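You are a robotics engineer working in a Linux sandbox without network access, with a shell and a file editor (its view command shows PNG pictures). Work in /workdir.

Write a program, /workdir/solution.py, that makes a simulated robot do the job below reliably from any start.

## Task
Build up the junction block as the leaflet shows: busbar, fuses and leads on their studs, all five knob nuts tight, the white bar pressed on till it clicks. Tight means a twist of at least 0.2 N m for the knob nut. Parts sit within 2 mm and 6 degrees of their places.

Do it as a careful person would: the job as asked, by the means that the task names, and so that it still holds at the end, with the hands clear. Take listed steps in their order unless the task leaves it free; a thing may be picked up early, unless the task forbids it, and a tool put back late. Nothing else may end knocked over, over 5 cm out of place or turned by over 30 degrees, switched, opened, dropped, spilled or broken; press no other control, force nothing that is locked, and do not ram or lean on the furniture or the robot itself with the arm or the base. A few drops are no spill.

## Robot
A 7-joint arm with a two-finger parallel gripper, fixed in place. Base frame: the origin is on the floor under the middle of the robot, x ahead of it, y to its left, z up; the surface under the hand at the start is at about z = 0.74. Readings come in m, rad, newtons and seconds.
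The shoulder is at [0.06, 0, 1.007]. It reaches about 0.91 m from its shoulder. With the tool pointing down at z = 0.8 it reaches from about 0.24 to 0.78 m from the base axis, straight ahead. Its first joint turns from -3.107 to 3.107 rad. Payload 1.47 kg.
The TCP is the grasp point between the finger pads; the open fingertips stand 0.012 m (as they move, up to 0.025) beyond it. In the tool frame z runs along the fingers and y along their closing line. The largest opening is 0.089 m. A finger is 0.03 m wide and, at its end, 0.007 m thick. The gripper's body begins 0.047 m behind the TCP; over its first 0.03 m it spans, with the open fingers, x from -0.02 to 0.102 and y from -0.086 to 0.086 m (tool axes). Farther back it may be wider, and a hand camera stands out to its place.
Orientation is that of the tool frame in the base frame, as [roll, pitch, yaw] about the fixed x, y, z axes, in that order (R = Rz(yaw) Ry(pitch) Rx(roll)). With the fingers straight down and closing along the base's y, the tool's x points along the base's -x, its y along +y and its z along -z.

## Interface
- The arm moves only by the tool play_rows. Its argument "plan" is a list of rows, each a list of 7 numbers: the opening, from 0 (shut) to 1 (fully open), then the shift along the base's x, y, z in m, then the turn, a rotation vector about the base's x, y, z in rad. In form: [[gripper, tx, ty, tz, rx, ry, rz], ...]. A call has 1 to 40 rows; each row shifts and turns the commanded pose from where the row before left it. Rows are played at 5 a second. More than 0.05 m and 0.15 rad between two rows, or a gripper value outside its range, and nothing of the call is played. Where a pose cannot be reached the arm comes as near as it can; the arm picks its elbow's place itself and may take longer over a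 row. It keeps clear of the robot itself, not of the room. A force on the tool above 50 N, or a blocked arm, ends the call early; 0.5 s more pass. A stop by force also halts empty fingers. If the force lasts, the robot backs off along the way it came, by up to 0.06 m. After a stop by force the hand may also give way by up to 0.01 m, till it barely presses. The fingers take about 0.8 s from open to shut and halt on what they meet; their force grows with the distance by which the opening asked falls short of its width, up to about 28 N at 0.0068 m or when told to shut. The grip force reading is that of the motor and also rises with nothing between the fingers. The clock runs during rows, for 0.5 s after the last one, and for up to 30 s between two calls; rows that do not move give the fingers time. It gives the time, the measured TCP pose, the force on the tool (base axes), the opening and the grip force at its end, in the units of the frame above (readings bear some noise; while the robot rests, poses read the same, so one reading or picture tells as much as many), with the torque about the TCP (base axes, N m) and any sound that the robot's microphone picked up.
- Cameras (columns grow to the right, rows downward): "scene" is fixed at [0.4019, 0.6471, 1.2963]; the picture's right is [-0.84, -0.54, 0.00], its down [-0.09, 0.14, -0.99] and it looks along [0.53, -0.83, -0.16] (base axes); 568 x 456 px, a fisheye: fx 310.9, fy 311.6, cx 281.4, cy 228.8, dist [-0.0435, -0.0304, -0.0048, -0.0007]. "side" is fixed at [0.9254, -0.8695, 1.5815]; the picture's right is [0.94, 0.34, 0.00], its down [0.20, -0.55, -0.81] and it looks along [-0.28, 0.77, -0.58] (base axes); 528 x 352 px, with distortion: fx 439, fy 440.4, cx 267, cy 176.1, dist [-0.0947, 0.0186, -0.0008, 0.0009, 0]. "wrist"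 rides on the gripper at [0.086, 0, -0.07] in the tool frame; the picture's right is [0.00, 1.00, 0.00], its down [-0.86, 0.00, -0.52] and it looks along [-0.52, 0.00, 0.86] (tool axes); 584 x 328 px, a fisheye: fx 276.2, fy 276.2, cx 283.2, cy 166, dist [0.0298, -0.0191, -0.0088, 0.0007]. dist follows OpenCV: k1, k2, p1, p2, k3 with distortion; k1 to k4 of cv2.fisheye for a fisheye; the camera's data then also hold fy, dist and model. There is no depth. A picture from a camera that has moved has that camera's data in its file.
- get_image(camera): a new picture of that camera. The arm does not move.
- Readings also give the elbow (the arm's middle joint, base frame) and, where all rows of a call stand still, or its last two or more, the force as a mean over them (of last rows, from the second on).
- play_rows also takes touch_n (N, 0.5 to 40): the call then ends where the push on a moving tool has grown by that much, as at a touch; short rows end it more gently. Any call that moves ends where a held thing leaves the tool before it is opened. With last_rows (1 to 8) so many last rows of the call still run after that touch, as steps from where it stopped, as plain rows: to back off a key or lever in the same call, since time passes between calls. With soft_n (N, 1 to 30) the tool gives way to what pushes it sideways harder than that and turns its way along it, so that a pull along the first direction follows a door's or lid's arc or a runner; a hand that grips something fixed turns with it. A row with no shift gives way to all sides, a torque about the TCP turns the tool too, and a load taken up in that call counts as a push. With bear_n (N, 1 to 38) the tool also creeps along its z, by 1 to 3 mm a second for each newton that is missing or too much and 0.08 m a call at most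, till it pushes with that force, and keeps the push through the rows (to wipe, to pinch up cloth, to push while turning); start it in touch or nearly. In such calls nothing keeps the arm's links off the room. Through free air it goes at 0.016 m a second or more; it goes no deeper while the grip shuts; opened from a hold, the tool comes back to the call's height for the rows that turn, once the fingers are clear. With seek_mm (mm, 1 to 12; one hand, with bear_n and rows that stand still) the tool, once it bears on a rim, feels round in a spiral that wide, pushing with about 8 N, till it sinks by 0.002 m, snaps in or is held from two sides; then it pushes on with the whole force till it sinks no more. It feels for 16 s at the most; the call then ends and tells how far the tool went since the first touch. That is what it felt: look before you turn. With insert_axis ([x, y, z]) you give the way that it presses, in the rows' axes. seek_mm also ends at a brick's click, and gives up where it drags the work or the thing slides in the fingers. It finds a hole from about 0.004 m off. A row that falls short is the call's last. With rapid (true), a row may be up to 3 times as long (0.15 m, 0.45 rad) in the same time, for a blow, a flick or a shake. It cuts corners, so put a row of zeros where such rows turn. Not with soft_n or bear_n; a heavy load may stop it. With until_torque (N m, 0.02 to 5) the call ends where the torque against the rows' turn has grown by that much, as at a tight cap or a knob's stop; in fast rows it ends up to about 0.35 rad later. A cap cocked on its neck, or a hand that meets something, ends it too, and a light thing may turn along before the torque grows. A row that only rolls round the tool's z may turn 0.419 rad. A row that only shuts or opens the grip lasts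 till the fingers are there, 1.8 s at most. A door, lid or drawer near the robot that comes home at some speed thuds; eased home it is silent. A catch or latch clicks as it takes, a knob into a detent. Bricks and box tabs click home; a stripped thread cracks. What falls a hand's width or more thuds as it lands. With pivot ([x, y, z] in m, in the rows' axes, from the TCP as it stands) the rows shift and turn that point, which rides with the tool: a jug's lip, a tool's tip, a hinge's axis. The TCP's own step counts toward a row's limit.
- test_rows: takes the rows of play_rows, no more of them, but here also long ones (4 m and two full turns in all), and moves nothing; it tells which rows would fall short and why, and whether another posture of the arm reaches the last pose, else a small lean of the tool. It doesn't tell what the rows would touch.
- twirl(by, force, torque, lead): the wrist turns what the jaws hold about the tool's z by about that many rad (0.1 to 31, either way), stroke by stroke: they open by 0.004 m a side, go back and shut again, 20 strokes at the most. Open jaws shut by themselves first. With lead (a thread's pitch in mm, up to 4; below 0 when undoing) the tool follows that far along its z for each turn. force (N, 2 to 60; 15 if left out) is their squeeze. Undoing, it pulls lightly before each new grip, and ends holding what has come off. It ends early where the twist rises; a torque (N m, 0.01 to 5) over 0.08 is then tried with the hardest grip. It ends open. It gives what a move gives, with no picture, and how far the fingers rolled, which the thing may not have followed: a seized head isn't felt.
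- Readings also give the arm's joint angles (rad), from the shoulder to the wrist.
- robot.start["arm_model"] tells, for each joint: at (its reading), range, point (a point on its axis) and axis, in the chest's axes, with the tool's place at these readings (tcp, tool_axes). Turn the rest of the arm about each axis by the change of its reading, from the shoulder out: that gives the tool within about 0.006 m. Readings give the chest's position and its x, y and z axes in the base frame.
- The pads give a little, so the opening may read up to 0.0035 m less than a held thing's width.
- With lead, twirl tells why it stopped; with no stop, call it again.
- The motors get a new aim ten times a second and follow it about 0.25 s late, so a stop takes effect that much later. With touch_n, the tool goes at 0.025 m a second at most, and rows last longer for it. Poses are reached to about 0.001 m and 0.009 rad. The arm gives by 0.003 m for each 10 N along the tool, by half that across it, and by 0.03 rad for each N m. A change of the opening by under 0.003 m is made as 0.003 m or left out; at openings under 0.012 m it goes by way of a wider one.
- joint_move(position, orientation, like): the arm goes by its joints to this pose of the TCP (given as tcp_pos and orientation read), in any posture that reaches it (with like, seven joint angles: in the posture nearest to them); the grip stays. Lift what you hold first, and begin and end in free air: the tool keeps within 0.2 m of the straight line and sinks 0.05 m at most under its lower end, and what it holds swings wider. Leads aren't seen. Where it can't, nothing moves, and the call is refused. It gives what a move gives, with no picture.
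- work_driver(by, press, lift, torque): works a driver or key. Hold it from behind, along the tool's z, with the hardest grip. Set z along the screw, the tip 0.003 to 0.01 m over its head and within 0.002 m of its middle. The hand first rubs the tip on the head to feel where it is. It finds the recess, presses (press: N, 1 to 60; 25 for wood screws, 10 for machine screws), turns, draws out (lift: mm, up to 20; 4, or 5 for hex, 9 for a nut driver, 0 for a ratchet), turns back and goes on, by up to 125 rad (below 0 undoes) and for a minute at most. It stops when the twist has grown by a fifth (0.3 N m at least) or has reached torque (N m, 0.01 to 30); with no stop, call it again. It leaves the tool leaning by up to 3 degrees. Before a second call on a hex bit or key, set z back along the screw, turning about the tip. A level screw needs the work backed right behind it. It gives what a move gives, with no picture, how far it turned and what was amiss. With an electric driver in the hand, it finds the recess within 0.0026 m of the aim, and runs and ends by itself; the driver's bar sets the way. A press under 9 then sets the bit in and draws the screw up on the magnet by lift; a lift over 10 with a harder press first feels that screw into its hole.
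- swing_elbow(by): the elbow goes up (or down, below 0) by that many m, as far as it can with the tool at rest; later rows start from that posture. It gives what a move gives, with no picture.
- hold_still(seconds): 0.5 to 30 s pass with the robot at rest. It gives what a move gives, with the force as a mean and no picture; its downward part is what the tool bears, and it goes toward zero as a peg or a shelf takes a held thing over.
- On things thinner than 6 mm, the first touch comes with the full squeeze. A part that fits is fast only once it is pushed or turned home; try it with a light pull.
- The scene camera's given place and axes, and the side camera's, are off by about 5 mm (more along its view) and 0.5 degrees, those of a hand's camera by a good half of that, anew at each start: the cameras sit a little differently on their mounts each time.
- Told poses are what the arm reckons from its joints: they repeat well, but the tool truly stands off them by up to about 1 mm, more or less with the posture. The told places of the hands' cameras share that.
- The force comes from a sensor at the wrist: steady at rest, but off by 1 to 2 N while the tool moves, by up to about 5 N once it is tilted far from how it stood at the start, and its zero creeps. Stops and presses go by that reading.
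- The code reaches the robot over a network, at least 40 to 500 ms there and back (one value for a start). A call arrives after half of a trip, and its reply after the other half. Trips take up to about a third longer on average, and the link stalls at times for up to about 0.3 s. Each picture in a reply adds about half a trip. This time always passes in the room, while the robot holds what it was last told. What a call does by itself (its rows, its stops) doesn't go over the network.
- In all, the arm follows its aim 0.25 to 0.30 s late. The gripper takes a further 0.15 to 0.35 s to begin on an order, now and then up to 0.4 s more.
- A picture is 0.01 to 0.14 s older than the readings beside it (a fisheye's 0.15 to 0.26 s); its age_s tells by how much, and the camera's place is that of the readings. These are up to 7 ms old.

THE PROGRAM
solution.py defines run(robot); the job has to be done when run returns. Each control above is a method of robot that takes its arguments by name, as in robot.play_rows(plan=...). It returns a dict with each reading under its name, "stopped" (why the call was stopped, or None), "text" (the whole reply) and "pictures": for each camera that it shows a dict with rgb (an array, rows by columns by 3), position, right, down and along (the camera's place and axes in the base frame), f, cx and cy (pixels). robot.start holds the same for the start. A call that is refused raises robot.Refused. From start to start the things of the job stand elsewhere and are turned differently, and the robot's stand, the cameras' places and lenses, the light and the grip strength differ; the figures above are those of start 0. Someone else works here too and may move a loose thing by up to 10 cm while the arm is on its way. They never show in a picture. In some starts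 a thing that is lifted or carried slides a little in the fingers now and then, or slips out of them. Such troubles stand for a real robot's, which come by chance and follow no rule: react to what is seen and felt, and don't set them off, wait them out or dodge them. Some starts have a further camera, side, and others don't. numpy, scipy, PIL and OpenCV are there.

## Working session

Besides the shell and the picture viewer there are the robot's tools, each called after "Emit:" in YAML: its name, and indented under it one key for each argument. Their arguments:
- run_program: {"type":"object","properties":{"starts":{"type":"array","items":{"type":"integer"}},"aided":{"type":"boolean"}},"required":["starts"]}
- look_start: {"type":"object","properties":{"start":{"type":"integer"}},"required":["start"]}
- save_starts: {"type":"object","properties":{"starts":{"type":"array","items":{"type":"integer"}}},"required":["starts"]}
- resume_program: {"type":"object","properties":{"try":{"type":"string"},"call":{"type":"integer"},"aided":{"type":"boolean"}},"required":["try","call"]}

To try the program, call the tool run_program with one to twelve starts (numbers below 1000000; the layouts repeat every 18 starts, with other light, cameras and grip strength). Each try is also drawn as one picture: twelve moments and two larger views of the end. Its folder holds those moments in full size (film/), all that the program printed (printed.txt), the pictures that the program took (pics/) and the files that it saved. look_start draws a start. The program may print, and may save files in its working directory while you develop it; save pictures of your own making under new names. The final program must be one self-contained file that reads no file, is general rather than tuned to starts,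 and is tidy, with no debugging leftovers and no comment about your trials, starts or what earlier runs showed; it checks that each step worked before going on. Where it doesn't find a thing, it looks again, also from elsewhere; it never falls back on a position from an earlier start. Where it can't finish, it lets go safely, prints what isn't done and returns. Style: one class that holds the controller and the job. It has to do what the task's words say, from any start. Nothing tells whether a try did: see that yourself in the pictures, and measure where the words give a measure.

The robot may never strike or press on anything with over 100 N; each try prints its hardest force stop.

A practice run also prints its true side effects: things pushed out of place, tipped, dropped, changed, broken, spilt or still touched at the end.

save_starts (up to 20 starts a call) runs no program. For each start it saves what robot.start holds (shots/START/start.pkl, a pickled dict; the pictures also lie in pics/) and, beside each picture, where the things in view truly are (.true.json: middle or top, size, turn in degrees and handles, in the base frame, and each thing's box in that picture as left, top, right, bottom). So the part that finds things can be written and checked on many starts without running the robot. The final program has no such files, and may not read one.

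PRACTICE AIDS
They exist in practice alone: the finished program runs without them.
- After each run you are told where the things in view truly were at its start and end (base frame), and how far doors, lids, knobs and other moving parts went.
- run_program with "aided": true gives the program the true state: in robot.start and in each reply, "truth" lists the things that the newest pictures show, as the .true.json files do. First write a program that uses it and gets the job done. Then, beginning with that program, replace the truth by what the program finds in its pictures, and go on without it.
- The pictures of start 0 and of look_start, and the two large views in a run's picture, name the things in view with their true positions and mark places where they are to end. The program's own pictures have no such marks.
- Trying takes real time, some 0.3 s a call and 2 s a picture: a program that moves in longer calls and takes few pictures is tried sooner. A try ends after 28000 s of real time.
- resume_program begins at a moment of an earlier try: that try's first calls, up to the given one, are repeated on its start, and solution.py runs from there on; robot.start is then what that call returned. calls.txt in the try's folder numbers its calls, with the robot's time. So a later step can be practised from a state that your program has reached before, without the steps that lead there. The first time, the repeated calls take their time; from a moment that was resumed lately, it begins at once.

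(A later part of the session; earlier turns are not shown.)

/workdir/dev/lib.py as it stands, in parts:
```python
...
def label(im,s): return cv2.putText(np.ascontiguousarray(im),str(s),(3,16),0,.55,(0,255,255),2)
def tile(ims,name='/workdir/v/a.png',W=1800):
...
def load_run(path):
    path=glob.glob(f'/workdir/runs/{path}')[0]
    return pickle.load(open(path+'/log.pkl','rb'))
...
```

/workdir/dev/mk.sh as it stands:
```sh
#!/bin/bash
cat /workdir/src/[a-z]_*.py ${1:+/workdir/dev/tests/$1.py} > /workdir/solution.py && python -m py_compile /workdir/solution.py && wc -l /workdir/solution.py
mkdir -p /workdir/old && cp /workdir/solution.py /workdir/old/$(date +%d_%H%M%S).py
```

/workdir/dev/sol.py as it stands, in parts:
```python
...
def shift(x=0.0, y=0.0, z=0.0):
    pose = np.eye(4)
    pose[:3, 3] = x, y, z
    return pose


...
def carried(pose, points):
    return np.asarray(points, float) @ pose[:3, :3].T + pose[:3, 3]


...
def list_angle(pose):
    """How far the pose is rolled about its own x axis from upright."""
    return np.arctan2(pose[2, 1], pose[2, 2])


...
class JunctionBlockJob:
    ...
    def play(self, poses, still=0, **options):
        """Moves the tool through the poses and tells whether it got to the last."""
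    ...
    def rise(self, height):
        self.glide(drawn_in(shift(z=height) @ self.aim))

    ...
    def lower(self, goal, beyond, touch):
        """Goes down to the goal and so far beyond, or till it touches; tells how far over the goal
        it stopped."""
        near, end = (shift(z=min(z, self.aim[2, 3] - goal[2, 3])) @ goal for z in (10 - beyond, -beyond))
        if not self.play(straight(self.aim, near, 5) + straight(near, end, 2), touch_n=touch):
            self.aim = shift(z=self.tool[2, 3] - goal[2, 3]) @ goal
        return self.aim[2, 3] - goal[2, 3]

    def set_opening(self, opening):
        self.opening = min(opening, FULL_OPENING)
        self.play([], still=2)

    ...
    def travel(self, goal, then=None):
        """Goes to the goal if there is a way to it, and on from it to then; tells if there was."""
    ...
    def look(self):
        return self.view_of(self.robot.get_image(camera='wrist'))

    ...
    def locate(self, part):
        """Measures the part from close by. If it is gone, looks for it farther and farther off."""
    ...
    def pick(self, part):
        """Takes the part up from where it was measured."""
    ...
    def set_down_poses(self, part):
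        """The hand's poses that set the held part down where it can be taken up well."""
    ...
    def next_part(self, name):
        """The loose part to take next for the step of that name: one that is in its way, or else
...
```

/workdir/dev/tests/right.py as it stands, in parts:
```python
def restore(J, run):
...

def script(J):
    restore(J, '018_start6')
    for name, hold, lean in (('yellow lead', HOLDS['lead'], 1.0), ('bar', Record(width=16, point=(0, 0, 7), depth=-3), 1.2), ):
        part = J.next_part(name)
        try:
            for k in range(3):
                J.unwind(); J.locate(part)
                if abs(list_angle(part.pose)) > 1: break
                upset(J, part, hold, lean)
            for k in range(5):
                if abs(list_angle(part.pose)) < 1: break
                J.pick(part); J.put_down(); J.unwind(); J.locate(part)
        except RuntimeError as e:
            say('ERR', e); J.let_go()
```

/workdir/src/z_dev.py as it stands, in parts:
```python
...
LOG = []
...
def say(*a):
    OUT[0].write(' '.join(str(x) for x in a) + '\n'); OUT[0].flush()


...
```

Emit:
resume_program:
  try: "018_start6"
  call: 231
  aided: true

```text
start 6: the program ran to its end; ended at 664 s after 171 calls; force stops 0; side effects: none; picture: runs/022_start6/film.png
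truly, at the start (base frame, m): copper busbar middle [0.546, -0.252, 0.759], turned -96.0 degrees; yellow strip fuse middle [0.354, -0.177, 0.747], turned 79.0 degrees; blue strip fuse middle [0.461, -0.51, 0.747], turned 42.0 degrees; red battery lead middle [0.498, 0.44, 0.746], turned 98.0 degrees; yellow battery lead middle [0.406, 0.155, 0.746], turned 154.0 degrees; blue battery lead middle [0.463, 0.335, 0.746], turned 84.0 degrees; knob nut middle [0.629, -0.16, 0.754], turned -132.0 degrees; knob nut middle [0.653, -0.064, 0.754], turned 130.0 degrees; knob nut middle [0.306, -0.362, 0.754], turned -172.0 degrees; knob nut middle [0.653, -0.26, 0.754], turned 81.0 degrees; knob nut middle [0.368, -0.088, 0.754], turned -73.0 degrees; white clamp bar middle [0.654, 0.169, 0.747], turned 85.0 degrees; green strip fuse middle [0.4, -0.28, 0.747], turned -90.0 degrees; nut board middle [0.52, -0.249, 0.749], turned -96.0 degrees
truly, at the end (base frame, m): copper busbar middle [0.546, -0.252, 0.759], turned -96.0 degrees; yellow strip fuse middle [0.354, -0.177, 0.747], turned 79.0 degrees; blue strip fuse middle [0.461, -0.479, 0.747], turned 38.0 degrees; red battery lead middle [0.498, 0.44, 0.746], turned 98.0 degrees; yellow battery lead middle [0.415, 0.187, 0.749], turned -53.0 degrees; blue battery lead middle [0.464, 0.337, 0.746], turned 86.0 degrees; knob nut middle [0.629, -0.16, 0.754], turned -132.0 degrees; knob nut middle [0.653, -0.064, 0.754], turned 130.0 degrees; knob nut middle [0.306, -0.362, 0.754], turned -172.0 degrees; knob nut middle [0.653, -0.26, 0.754], turned 81.0 degrees; knob nut middle [0.368, -0.088, 0.754], turned -73.0 degrees; white clamp bar middle [0.661, 0.221, 0.748], turned 23.0 degrees; leaflet middle [0.804, -0.018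, 0.873], turned -85.0 degrees; parts bin middle [0.825, 0.56, 0.79], turned -92.0 degrees
```

```bash
cd /workdir && grep -v "test_rows\|hover\|reference" runs/022_start6/trace.txt | cut -c1-200
```

```text
#6 t=376 identify yellow lead at [513.3 224.8 746.6] yaw 115 tilt 119.7 list -120 sup 0.53 right 0.84 news 0.76 [(119, 2.37), (0, 2.22), (60, 2.21)] TRUE [ 0.7  0.2 -0.6] tilt 120
#12 t=387 gripped short 0.0 F=[-0.1  0.4  0.5] Tz=0.03 w=3.2 
#17 t=398 down short 0.5 F=[-0.1  0.1 -0.2] Tz=0.01 w=2.7 [  0.51 474.75 763.1    0.47   0.82   0.42]
#26 t=410 identify yellow lead at [412.8 187.1 749. ] yaw 56 tilt 60.2 list -60 sup 0.72 right 0.86 news 0.77 [(60, 2.59), (119, 2.14), (60, 2.12)] TRUE [ 0.2 -0.1 -0. ] tilt 60
#32 t=422 gripped short 0.0 F=[-0.   0.2  0.3] Tz=0.01 w=2.7 
#37 t=432 down short 0.0 F=[-0.3  0.2 -0.2] Tz=0.03 w=2.7 [  0.51 476.27 762.6    0.28   0.88   0.27]
#46 t=444 identify yellow lead at [391.4 216.3 746.6] yaw 45 tilt 119.7 list 120 sup 0.65 right 0.85 news 0.77 [(119, 2.5), (119, 2.17), (0, 2.13)] TRUE [-0.4 -0.3 -0.6] tilt 120
#52 t=456 gripped short 0.0 F=[0.3 0.1 0.8] Tz=0.01 w=2.7 
#57 t=467 down short 0.6 F=[0.8 0.  0.4] Tz=-0.08 w=2.7 [  0.46 549.88 763.4   -0.69  -0.71   0.59]
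#66 t=479 identify yellow lead at [471.5 212.5 746.6] yaw -13 tilt 119.7 list -120 sup 0.60 right 0.86 news 0.78 [(119, 2.49), (60, 2.13), (0, 2.12)] TRUE [-0.5  0.5 -0.6] tilt 120
#72 t=492 gripped short 0.0 F=[0.3 0.1 0.6] Tz=0.02 w=3.2 
#77 t=502 down short -0.2 F=[-0.1  0.4 -0.4] Tz=0.01 w=2.7 [  0.44 485.05 762.8   -0.16   0.91  -0.15]
#86 t=514 identify yellow lead at [424.2 211.9 749. ] yaw 14 tilt 60.2 list -60 sup 0.68 right 0.83 news 0.72 [(60, 2.53), (60, 2.15), (119, 2.08)] TRUE [-0.2  0.1 -0. ] tilt 60
#92 t=526 gripped short 0.0 F=[0.1 0.1 0.5] Tz=0.00 w=3.2 
#97 t=536 down short -0.5 F=[ 0.2  0.6 -0.8] Tz=0.08 w=2.7 [  0.47 476.58 762.6    0.28   0.88   0.28]
#106 t=548 identify yellow lead at [415.3 186.7 749. ] yaw 41 tilt 60.2 list -60 sup 0.65 right 0.83 news 0.73 [(60, 2.5), (60, 2.11), (119, 2.06)] TRUE [-0.3  0.3 -0. ] tilt 60
#112 t=564 identify bar at [651.7 240.1 747.1] yaw 82 tilt 0.0 list -0 sup 0.64 right 0.96 news 0.93 [(0, 2.59), (90, 2.41)] TRUE [ 0.3 -0.1 -0.1] tilt 0
#118 t=573 gripped short 0.0 F=[ 0.2 -0.  -0.1] Tz=0.01 w=16.0 
upset 19.874955041752173
#132 t=597 identify bar at [653.3 240.7 747.1] yaw 22 tilt 0.0 list -0 sup 0.76 right 0.96 news 0.93 [(0, 2.76), (90, 2.54)] TRUE [-0.3  0.3 -0.1] tilt 0
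#138 t=610 gripped short 0.0 F=[ 0.  -0.  -0.2] Tz=0.01 w=16.0 
upset 20.18505901204071
#152 t=631 identify bar at [653.1 237.8 747.1] yaw 20 tilt 0.0 list -0 sup 0.84 right 0.96 news 0.93 [(0, 2.8), (90, 2.55)] TRUE [-0.1  1.2 -0.1] tilt 0
#158 t=644 gripped short 0.0 F=[-0.   0.2 -0.2] Tz=0.01 w=16.0 
upset 20.5011058008065
ERR it is no longer where it was
cpu 46.872165657000004 table 740.1 mount [-1.4 -0.1 0.9 | [ 0.1 -0.2  0.1]] block [595.3 -0.9 740.1 | [ 0.  0. -0.]]
```

```bash
cd /workdir && grep "reference" runs/022_start6/trace.txt | cut -c1-200; tail -4 runs/022_start6/trace.txt | cut -c1-200; cat > dev/tests/right2.py <<'EOF'


def peek(J, name, tag):
    J.look()
    t = [t for t in LOG[-1][2]['truth'] if all(w in t['name'] for w in name.split())]
    say('   peek', len(LOG), tag, [(x['centre'], x['yaw'], x['tilt'], x['foot_top_z']) for x in t])


def script(J):
    restore(J, '018_start6')
    part = J.next_part('yellow lead')
    J.locate(part); J.pick(part); peek(J, part.name, 'lifted')
    for tool in J.set_down_poses(part):
        if J.travel(shift(z=40) @ tool, tool): break
    peek(J, part.name, 'leaning'); say('believed list', list_angle(J.tool @ part.grip), carried(J.tool @ part.grip, part.shape.middle))
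    J.lower(tool, 6, 3); peek(J, part.name, 'down')
    J.play([shift(z=4) @ J.aim], still=2); peek(J, part.name, 'raised')
    J.set_opening(J.width + 8); peek(J, part.name, 'opened')
    out = -J.aim[:3, 2] * (1, 1, 0); out /= norm(out)
    for k in range(4):
        J.play([shift(*4 * out) @ J.aim], still=1); peek(J, part.name, 'back')
    J.rise(40)
EOF
python - <<'EOF'
s=open('/workdir/dev/tests/right.py').read()
open('/workdir/dev/tests/common.txt','w').write(s[:s.index('def script')])
EOF
cat dev/tests/common.txt dev/tests/right2.py > dev/tests/cur.py; dev/mk.sh cur
```

```text
#13 t=387 reference [-0.1 -0.3 -0.0 | [ 0.  -0.   0.1]] 0.43  w=3.2 TRUE [0.7 0.  1.2] tilt 90
#33 t=422 reference [-0.2 -0.0 -0.0 | [ 0. -0. -0.]] 0.42  w=2.7 TRUE [ 0.5 -0.7 -1.4] tilt 91
#53 t=456 reference [0.1 -0.1 0.0 | [-0.  0.  0.]] 0.47  w=2.7 TRUE [ 0.5 -0.8  1. ] tilt 90
#73 t=492 reference [0.1 0.3 0.0 | [-0.   0.  -0.1]] 0.56  w=3.2 TRUE [ 0.4 -0.1  1.3] tilt 91
#93 t=526 reference [-0.0 -0.0 -0.0 | [-0.   0.  -0.1]] 0.60  w=3.2 TRUE [ 0.9 -0.3 -1.3] tilt 92
#119 t=573 reference [-0.1 -0.5 -0.0 | [ 0.  -0.1 -0. ]] 0.72  w=16.0 TRUE [ 0.1 -1.   0.1] tilt 0
#139 t=610 reference [0.2 0.0 -0.0 | [ 0.  -0.1  0.1]] 0.61  w=16.0 TRUE [ 0.1 -0.5  0.1] tilt 0
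#159 t=644 reference [-0.3 0.1 -0.0 | [-0.  -0.1  0. ]] 0.63  w=16.0 TRUE [-0.2 -0.5  0.1] tilt 0
upset 20.5011058008065
#169 t=660 hover [ 0.01 -0.03  0.  ] sup 0.00 right 0.00 cost 0.0 state [  0.4  639.81 798.09  -0.     0.     0.  ] q7 0.03
ERR it is no longer where it was
cpu 46.872165657000004 table 740.1 mount [-1.4 -0.1 0.9 | [ 0.1 -0.2  0.1]] block [595.3 -0.9 740.1 | [ 0.  0. -0.]]
1567 /workdir/solution.py
```

Emit:
resume_program:
  try: "018_start6"
  call: 231
  aided: true

```text
start 6: the program ran to its end; ended at 408 s after 33 calls; force stops 0; side effects: none; picture: runs/023_start6/film.png
truly, at the start (base frame, m): copper busbar middle [0.546, -0.252, 0.759], turned -96.0 degrees; yellow strip fuse middle [0.354, -0.177, 0.747], turned 79.0 degrees; blue strip fuse middle [0.461, -0.51, 0.747], turned 42.0 degrees; red battery lead middle [0.498, 0.44, 0.746], turned 98.0 degrees; yellow battery lead middle [0.406, 0.155, 0.746], turned 154.0 degrees; blue battery lead middle [0.463, 0.335, 0.746], turned 84.0 degrees; knob nut middle [0.629, -0.16, 0.754], turned -132.0 degrees; knob nut middle [0.653, -0.064, 0.754], turned 130.0 degrees; knob nut middle [0.306, -0.362, 0.754], turned -172.0 degrees; knob nut middle [0.653, -0.26, 0.754], turned 81.0 degrees; knob nut middle [0.368, -0.088, 0.754], turned -73.0 degrees; white clamp bar middle [0.654, 0.169, 0.747], turned 85.0 degrees; green strip fuse middle [0.4, -0.28, 0.747], turned -90.0 degrees; nut board middle [0.52, -0.249, 0.749], turned -96.0 degrees
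truly, at the end (base frame, m): copper busbar middle [0.546, -0.252, 0.759], turned -96.0 degrees; yellow strip fuse middle [0.354, -0.177, 0.747], turned 79.0 degrees; blue strip fuse middle [0.461, -0.479, 0.747], turned 38.0 degrees; red battery lead middle [0.498, 0.44, 0.746], turned 98.0 degrees; yellow battery lead middle [0.392, 0.203, 0.746], turned 145.0 degrees; blue battery lead middle [0.464, 0.337, 0.746], turned 86.0 degrees; knob nut middle [0.629, -0.16, 0.754], turned -132.0 degrees; knob nut middle [0.653, -0.064, 0.754], turned 130.0 degrees; knob nut middle [0.306, -0.362, 0.754], turned -172.0 degrees; knob nut middle [0.653, -0.26, 0.754], turned 81.0 degrees; knob nut middle [0.368, -0.088, 0.754], turned -73.0 degrees; white clamp bar middle [0.652, 0.24, 0.747], turned 82.0 degrees; leaflet middle [0.804, -0.018, 0.873], turned -85.0 degrees
```

```bash
cd /workdir && grep -v "test_rows\|hover" runs/023_start6/trace.txt | cut -c1-160; python - <<'EOF'
import sys; sys.path.insert(0,'/workdir/dev')
from lib import *
R=load_run('023_start6'); ims=[]
for i,e in enumerate(R['log']):
    if e[0]=='get_image' and i>11:
        im=e[2]['pictures']['wrist']['rgb'][::-1,::-1,::-1][20:200,210:390]
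        ims.append(label(cv2.resize(im,None,fx=2,fy=2,interpolation=cv2.INTER_CUBIC),i+1))
tile(ims)
EOF
```

```text
#6 t=376 identify yellow lead at [513.2 224.5 746.6] yaw 115 tilt 119.7 list -120 sup 0.68 right 0.86 news 0.77 [(119, 2.54), (0, 2.37), (119, 2.3)] TRUE [ 0.8 
#12 t=387 gripped short 0.0 F=[0.  0.  0.2] Tz=0.03 w=3.2 
#13 t=387 reference [-0.1 -0.4 -0.0 | [ 0.  -0.   0.1]] 0.45  w=3.2 TRUE [ 1.  -0.1  1.5] tilt 90
   peek 15 lifted [([0.513, 0.224, 0.783], -71.0, 90, [0.772, 0.794])]
   peek 18 leaning [([0.414, 0.186, 0.789], -35.0, 38, [0.778, 0.801])]
believed list -0.6537495197313915 [414.81 184.73 790.78]
   peek 20 down [([0.415, 0.187, 0.75], -35.0, 37, [0.738, 0.761])]
   peek 22 raised [([0.415, 0.187, 0.754], -35.0, 37, [0.742, 0.765])]
   peek 24 opened [([0.411, 0.189, 0.749], -39.0, 65, [0.735, 0.762])]
   peek 26 back [([0.412, 0.188, 0.749], -39.0, 57, [0.735, 0.763])]
   peek 28 back [([0.392, 0.203, 0.746], 145.0, 120, [0.735, 0.758])]
   peek 30 back [([0.392, 0.203, 0.746], 145.0, 120, [0.735, 0.758])]
   peek 32 back [([0.392, 0.203, 0.746], 145.0, 120, [0.735, 0.758])]
cpu 6.242583076 table 740.1 mount [-1.4 -0.1 0.9 | [ 0.1 -0.2  0.1]] block [595.3 -0.9 740.1 | [ 0.  0. -0.]]
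```

View /workdir/v/a.png

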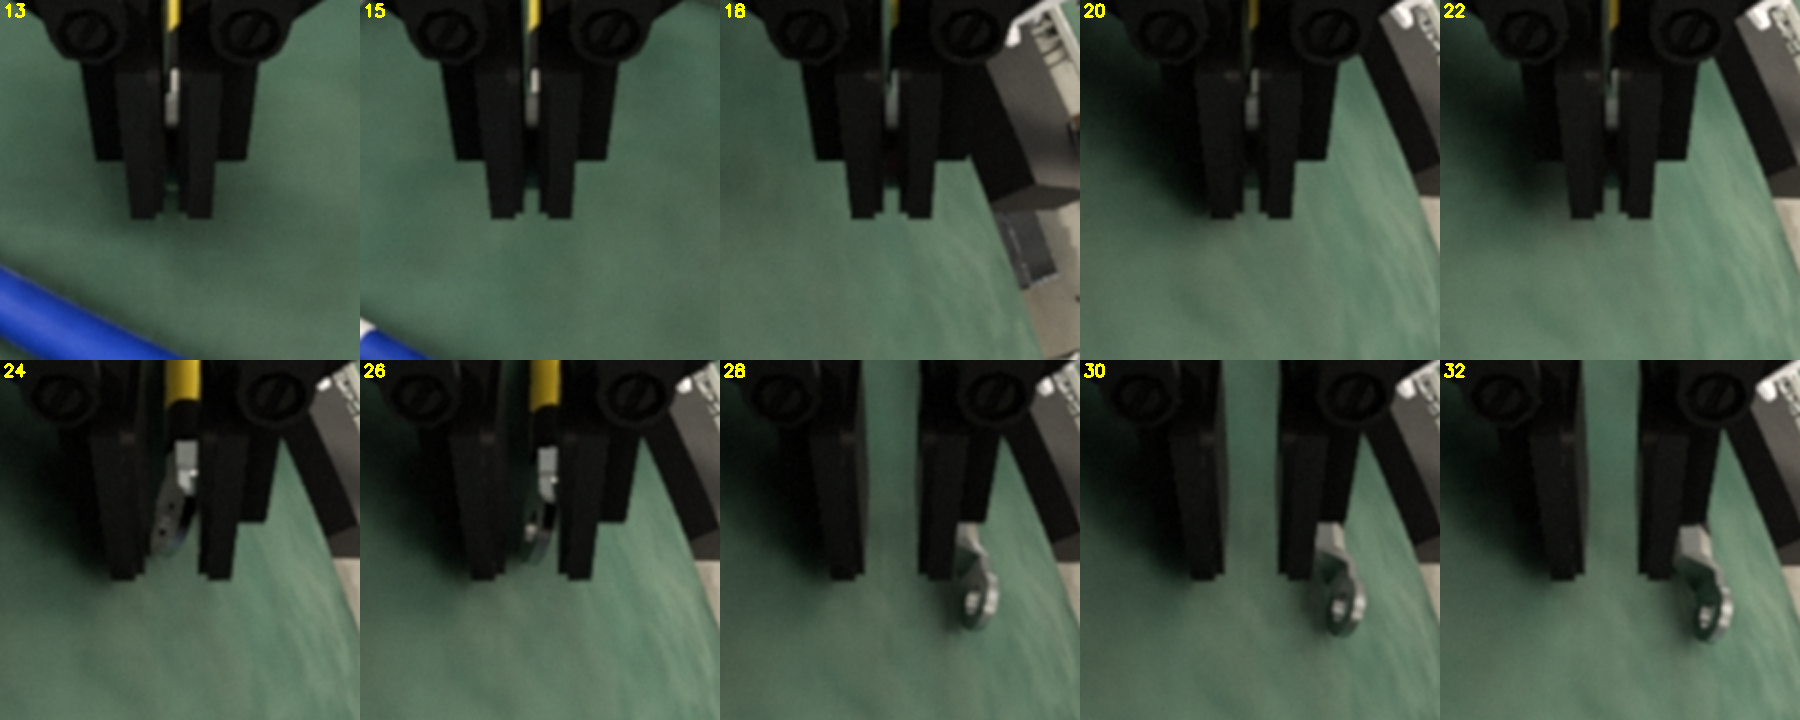

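```bash
cd /workdir; wc -l src/*.py; cat dev/mk.sh; cat src/a_geometry.py
```

```text
  256 src/a_geometry.py
  246 src/b_vision.py
  923 src/c_job.py
   93 src/z_dev.py
 1518 total
#!/bin/bash
cat /workdir/src/[a-z]_*.py ${1:+/workdir/dev/tests/$1.py} > /workdir/solution.py && python -m py_compile /workdir/solution.py && wc -l /workdir/solution.py
mkdir -p /workdir/old && cp /workdir/solution.py /workdir/old/$(date +%d_%H%M%S).py
"""Builds up the junction block: busbar, two fuses, three leads, five knob nuts, white bar.

Everything is found with the wrist camera, by comparing its pictures with solid models of the
things on the table. Lengths are in mm, angles in rad, and poses are 4 x 4 matrices.
"""
from itertools import islice, product
from types import SimpleNamespace as Record

import cv2
import numpy as np
from numpy import pi
from numpy.linalg import inv, norm
from scipy.spatial import cKDTree

# ---------------------------------------------------------------------------------------- poses


def shift(x=0.0, y=0.0, z=0.0):
    pose = np.eye(4)
    pose[:3, 3] = x, y, z
    return pose


def turn(x=0.0, y=0.0, z=0.0):
    """The turn by the rotation vector (x, y, z)."""
    pose = np.eye(4)
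    pose[:3, :3] = cv2.Rodrigues(np.array([x, y, z], float))[0]
    return pose


def rotation_vector(pose):
    return cv2.Rodrigues(np.ascontiguousarray(pose[:3, :3]))[0].ravel()


def carried(pose, points):
    return np.asarray(points, float) @ pose[:3, :3].T + pose[:3, 3]


def bearing(vector):
    return np.arctan2(vector[1], vector[0])


def wrapped(angle):
    return (angle + pi) % (2 * pi) - pi


def tilt(pose):
    """The angle between the pose's z axis and the vertical."""
    return np.arccos(np.clip(pose[2, 2], -1, 1))


def list_angle(pose):
    """How far the pose is rolled about its own x axis from upright."""
    return np.arctan2(pose[2, 1], pose[2, 2])


def hand(heading, pitch=0.0):
    """The tool pointing down with its camera toward heading; pitch swings the fingers that way."""
    return turn(z=heading) @ turn(y=-pitch) @ np.diag([1.0, -1.0, -1.0, 1.0])


# --------------------------------------------------------------------------------------- solids

# How each material may look in a picture that is balanced to make the mat look like MAT.
MAT = (70, 98, 84)
GREYS = [(12, 12, 12), (30, 31, 31), (52, 53, 55), (85, 85, 87), (130, 132, 134), (185, 188, 192),
         (240, 240, 240)]
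LOOKS = {
    'mat': [MAT, (40, 58, 49), (105, 135, 120)],
    'black': GREYS[:3],
    'slate': GREYS[:4],
    'white': GREYS[3:],
    'steel': GREYS[2:],
    'yellow': [(200, 190, 60), (130, 118, 30), (235, 230, 120)],
    'blue': [(43, 70, 155), (25, 40, 90), (90, 120, 190)],
    'red': [(175, 58, 55), (100, 25, 22)],
    'green': [(45, 112, 64), (55, 160, 85), (105, 175, 125)],
    'copper': [(126, 65, 29), (215, 140, 80), (70, 40, 18)],
    'brass': [(150, 115, 45), (66, 50, 20), (130, 118, 30), (70, 40, 18)],
}
MATERIALS = [*LOOKS, 'any']
SAMPLES = sorted({rgb for looks in LOOKS.values() for rgb in looks})
SAMPLE_USE = np.array([[rgb in looks for looks in LOOKS.values()] for rgb in SAMPLES], np.float32)


def prism(bottom, top, material):
    """The convex solid between two polygons. With the material None it is a hole."""
    bottom, top = np.array(bottom, float), np.array(top, float)
    n = len(bottom)
    i, j = np.arange(n), np.roll(np.arange(n), -1)
    corners = np.vstack([bottom, top])
    normals = np.vstack([np.cross(bottom[j] - bottom, top - bottom)]
                        + [np.cross(end[1] - end[0], end[2] - end[1]) for end in (bottom, top)])
    on_face = np.vstack([bottom, bottom[:1], top[:1]])
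    outward = np.sign(((on_face - corners.mean(0)) * normals).sum(1))
    normals *= (outward / norm(normals, axis=1))[:, None]
    return Record(
        corners=corners, material=material,
        planes=np.c_[normals, -(normals * on_face).sum(1)],
        edges=np.vstack([np.c_[i, j], np.c_[i + n, j + n], np.c_[j, j + n]]),
        edge_faces=np.vstack([np.c_[i, np.full(n, n)], np.c_[i, np.full(n, n + 1)], np.c_[i, j]]))


def box(xs, ys, zs, material, inset=(0, 0)):
    """A box whose bottom and top may be drawn in all round."""
    (x0, x1), (y0, y1) = sorted(xs), sorted(ys)
    return prism(*[[(x0 + c, y0 + c, z), (x1 - c, y0 + c, z), (x1 - c, y1 - c, z),
                    (x0 + c, y1 - c, z)] for z, c in zip(zs, inset)], material)


def bevelled_box(xs, ys, zs, material, bevel):
    return [box(xs, ys, (zs[0], zs[1] - bevel), material),
            box(xs, ys, (zs[1] - bevel, zs[1]), material, (0, bevel))]


def ring(radius, sides):
    angles = np.arange(sides) * 2 * pi / sides
    return radius * np.c_[np.cos(angles), np.sin(angles)]


def post(x, y, zs, radius, material, top_radius=None):
    """An upright cylinder or cone."""
    return prism(*[np.c_[ring(r, 24) + (x, y), np.full(24, z)]
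                   for z, r in zip(zs, (radius, top_radius or radius))], material)


def rod(xs, z, radius, material, sides=24):
    """A cylinder along x."""
    return prism(*[np.c_[np.full(sides, x), ring(radius, sides) + (0, z)] for x in xs], material)


def between(a, b, spacing):
    """Evenly spread points on the lines from the points a to the points b."""
    count = int(np.ceil(np.max(norm(b - a, axis=-1)) / spacing))
    return (a + np.multiply.outer((np.arange(count) + 0.5) / count, b - a)).reshape(-1, 3)


def model(solids, spacing=3.0):
    """A shape: its solids, points on their edges for the camera and on their skin for the hand."""
    marks, skin = [], []
    for solid in solids:
        for (a, b), faces in zip(solid.corners[solid.edges], solid.planes[solid.edge_faces]):
            sharp = faces[0, :3] @ faces[1, :3] < 0.75
            if sharp or solid.material:
                marks += [[*point, *(b - a) / norm(b - a), *faces.ravel(), sharp,
                           solid.material is None] for point in between(a, b, spacing / 2)]
        if solid.material:
            ends = np.array(np.split(solid.corners, 2)).swapaxes(0, 1)
            rims = np.vstack([ends, between(ends, np.roll(ends, 1, 0), spacing).reshape(-1, 2, 3)])
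            skin += [rims.reshape(-1, 3), between(rims, rims.mean(0), 2 * spacing),
                     between(rims[:, 0], rims[:, 1], spacing)]
    skin = np.vstack(skin)
    skin = skin[np.unique((skin / spacing * 1.5).round(), axis=0, return_index=True)[1]]
    corners = np.vstack([solid.corners for solid in solids if solid.material])
    low, high = corners.min(0), corners.max(0)
    return Record(solids=solids, marks=np.array(marks), skin=skin, corners=corners, low=low,
                  high=high, middle=(low + high) / 2, radius=norm(high - low) / 2)


# --------------------------------------------------------------------------------------- things

DECK = 30.0
STUDS = [(0, 55, 40), (0, 0, 40), (0, -55, 40), (-51, 55, 43), (-51, -55, 43)]


def block_model():
    """The origin lies on the table under the middle rear stud; x points away from the cradle."""
    solids = [box((-153.6, 32.6), (-107.7, 107.7), (0, 7.6), 'white'),
              *bevelled_box((-73, 22.6), (-88, 88), (7.6, DECK), 'slate', 3),
              box((-144, -73), (-88, 88), (7.6, 20.6), 'slate'),
              box((-144, -128), (-88, 88), (20.6, 44.2), 'slate')]
    for x, y, seat in STUDS:
        solids += [post(x, y, (DECK, seat), 11, 'slate'),
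                   post(x, y, (seat, seat + 13.2), 4, 'steel')]
    for side in (1, -1):
        solids += [box((-144, -128), (side * a, side * b), (44.2, 59), 'slate')
                   for a, b in ((7.25, 47.75), (62.25, 88))]
        solids += [post(-136, side * 77, (59, 66.2), 3.6, 'steel'),
                   post(-136, side * 77, (66.2, 70), 3.6, 'steel', 2)]
        solids += [post(x, side * 101.5, (7.6, 10.5), 3.5, 'slate') for x in (-147, 25.8)]
    return model(solids, 4.0)


def busbar_model():
    return model([box((-67, 67), (-10, 10), (0, 3), 'copper')]
                 + [post(x, 0, (0, 3), 4.5, None) for x in (-55, 0, 55)])


def fuse_model(colour):
    solids = bevelled_box((-14, 14), (-9.5, 9.5), (0, 13.6), colour, 1.5)
    for side in (1, -1):
        solids += [box((side * 14, side * 20.7), (-7, 7), (3, 4.1), 'steel'),
                   post(side * 25.5, 0, (3, 4.1), 8.5, 'steel'),
                   post(side * 25.5, 0, (3, 4.1), 4.4, None)]
    return model(solids)


def lead_model(colour, length):
    """The origin lies under the middle of the ring; the cable runs along -x."""
    wedge = [[(x, -half, low), (x, half, low), (x, half, high), (x, -half, high)]
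             for x, half, low, high in ((-12.5, 6.5, 0, 2.4), (-18, 3.2, 0.8, 11.8))]
    return model([post(0, 0, (0, 2.4), 9, 'steel'), post(0, 0, (0, 2.4), 4.35, None),
                  box((-12.5, -6.2), (-6.5, 6.5), (0, 2.4), 'steel'), prism(*wedge, 'steel'),
                  rod((-29.5, -18), 6.3, 6.3, 'steel', 6), rod((-51.7, -29.5), 6.3, 6.5, 'black'),
                  rod((16.5 - length, -51.7), 6.3, 6.3, colour),
                  rod((5.7 - length, 16.5 - length), 6.3, 6.3, 'white'),
                  rod((-length, 5.7 - length), 6.3, 6.3, colour)])


def nut_model():
    return model([post(0, 0, (0, 4.8), 7.8, 'brass'), post(0, 0, (4.8, 15.8), 7.9, 'black', 8.9),
                  post(0, 0, (15.8, 26.3), 13.45, 'black'),
                  post(0, 0, (26.3, 27.5), 13.45, 'black', 12.4)])


def bar_model():
    return model([box((-88, 88), (-8, 8), (0, 14), 'white')]
                 + [post(x, 0, (0, 14), 3.9, None) for x in (-77, 77)])


def leaflet_model(material):
    """The origin lies in the middle of the foot of the printed face, which leans toward +x. The
    skin stands off, the more the higher, to keep the arm well away."""
    section = [(0, 0), (193, 0), (160, 265)]
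    shape = model([prism(*[[(x, y, z) for x, z in section] for y in (-210, 210)], material)], 8.0)
    shape.skin += shape.skin[:, 2:] * (shape.skin * (0, 1 / 2500, 0) + (-0.1, 0, 0.06))
    return shape


TIP = 24.5      # how far the shut fingers stand out beyond the TCP
FULL_OPENING = 88.8


def tip_length(opening):
    return np.interp(opening, [31, 53, 70, 89], [TIP, 22.5, 18.7, 12.6])


def finger_boxes(opening):
    """Low and high corners of the boxes that make up the finger on the tool's +y side."""
    return np.array([[(-half, opening / 2, -47), (half, opening / 2 + thick, tip_length(opening) - back)]
                     for half, thick, back in ((15, 7, 0), (15, 12.5, 13), (19, 22, 36), (20, 45, 52))])


def body_boxes(opening):
    """The same for the rest of the hand, with its camera."""
    half = 58 + 0.32 * opening
    return np.array([[(-20, 0, -77), (102, half, -47)], [(-45, 0, -130), (120, half, -77)],
                     [(-45, 0, -280), (45, 50, -130)]])


SHAPES = {'block': block_model(), 'board': model([box((-100, 100), (-47.5, 47.5), (0, 8), 'white')]),
          'busbar': busbar_model(), 'nut': nut_model(), 'bar': bar_model(),
          **{colour + ' fuse': fuse_model(colour) for colour in ('blue', 'yellow', 'green')},
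          **{colour + ' lead': lead_model(colour, length)
             for colour, length in (('blue', 135.3), ('yellow', 135.3), ('red', 186.3))}}
```

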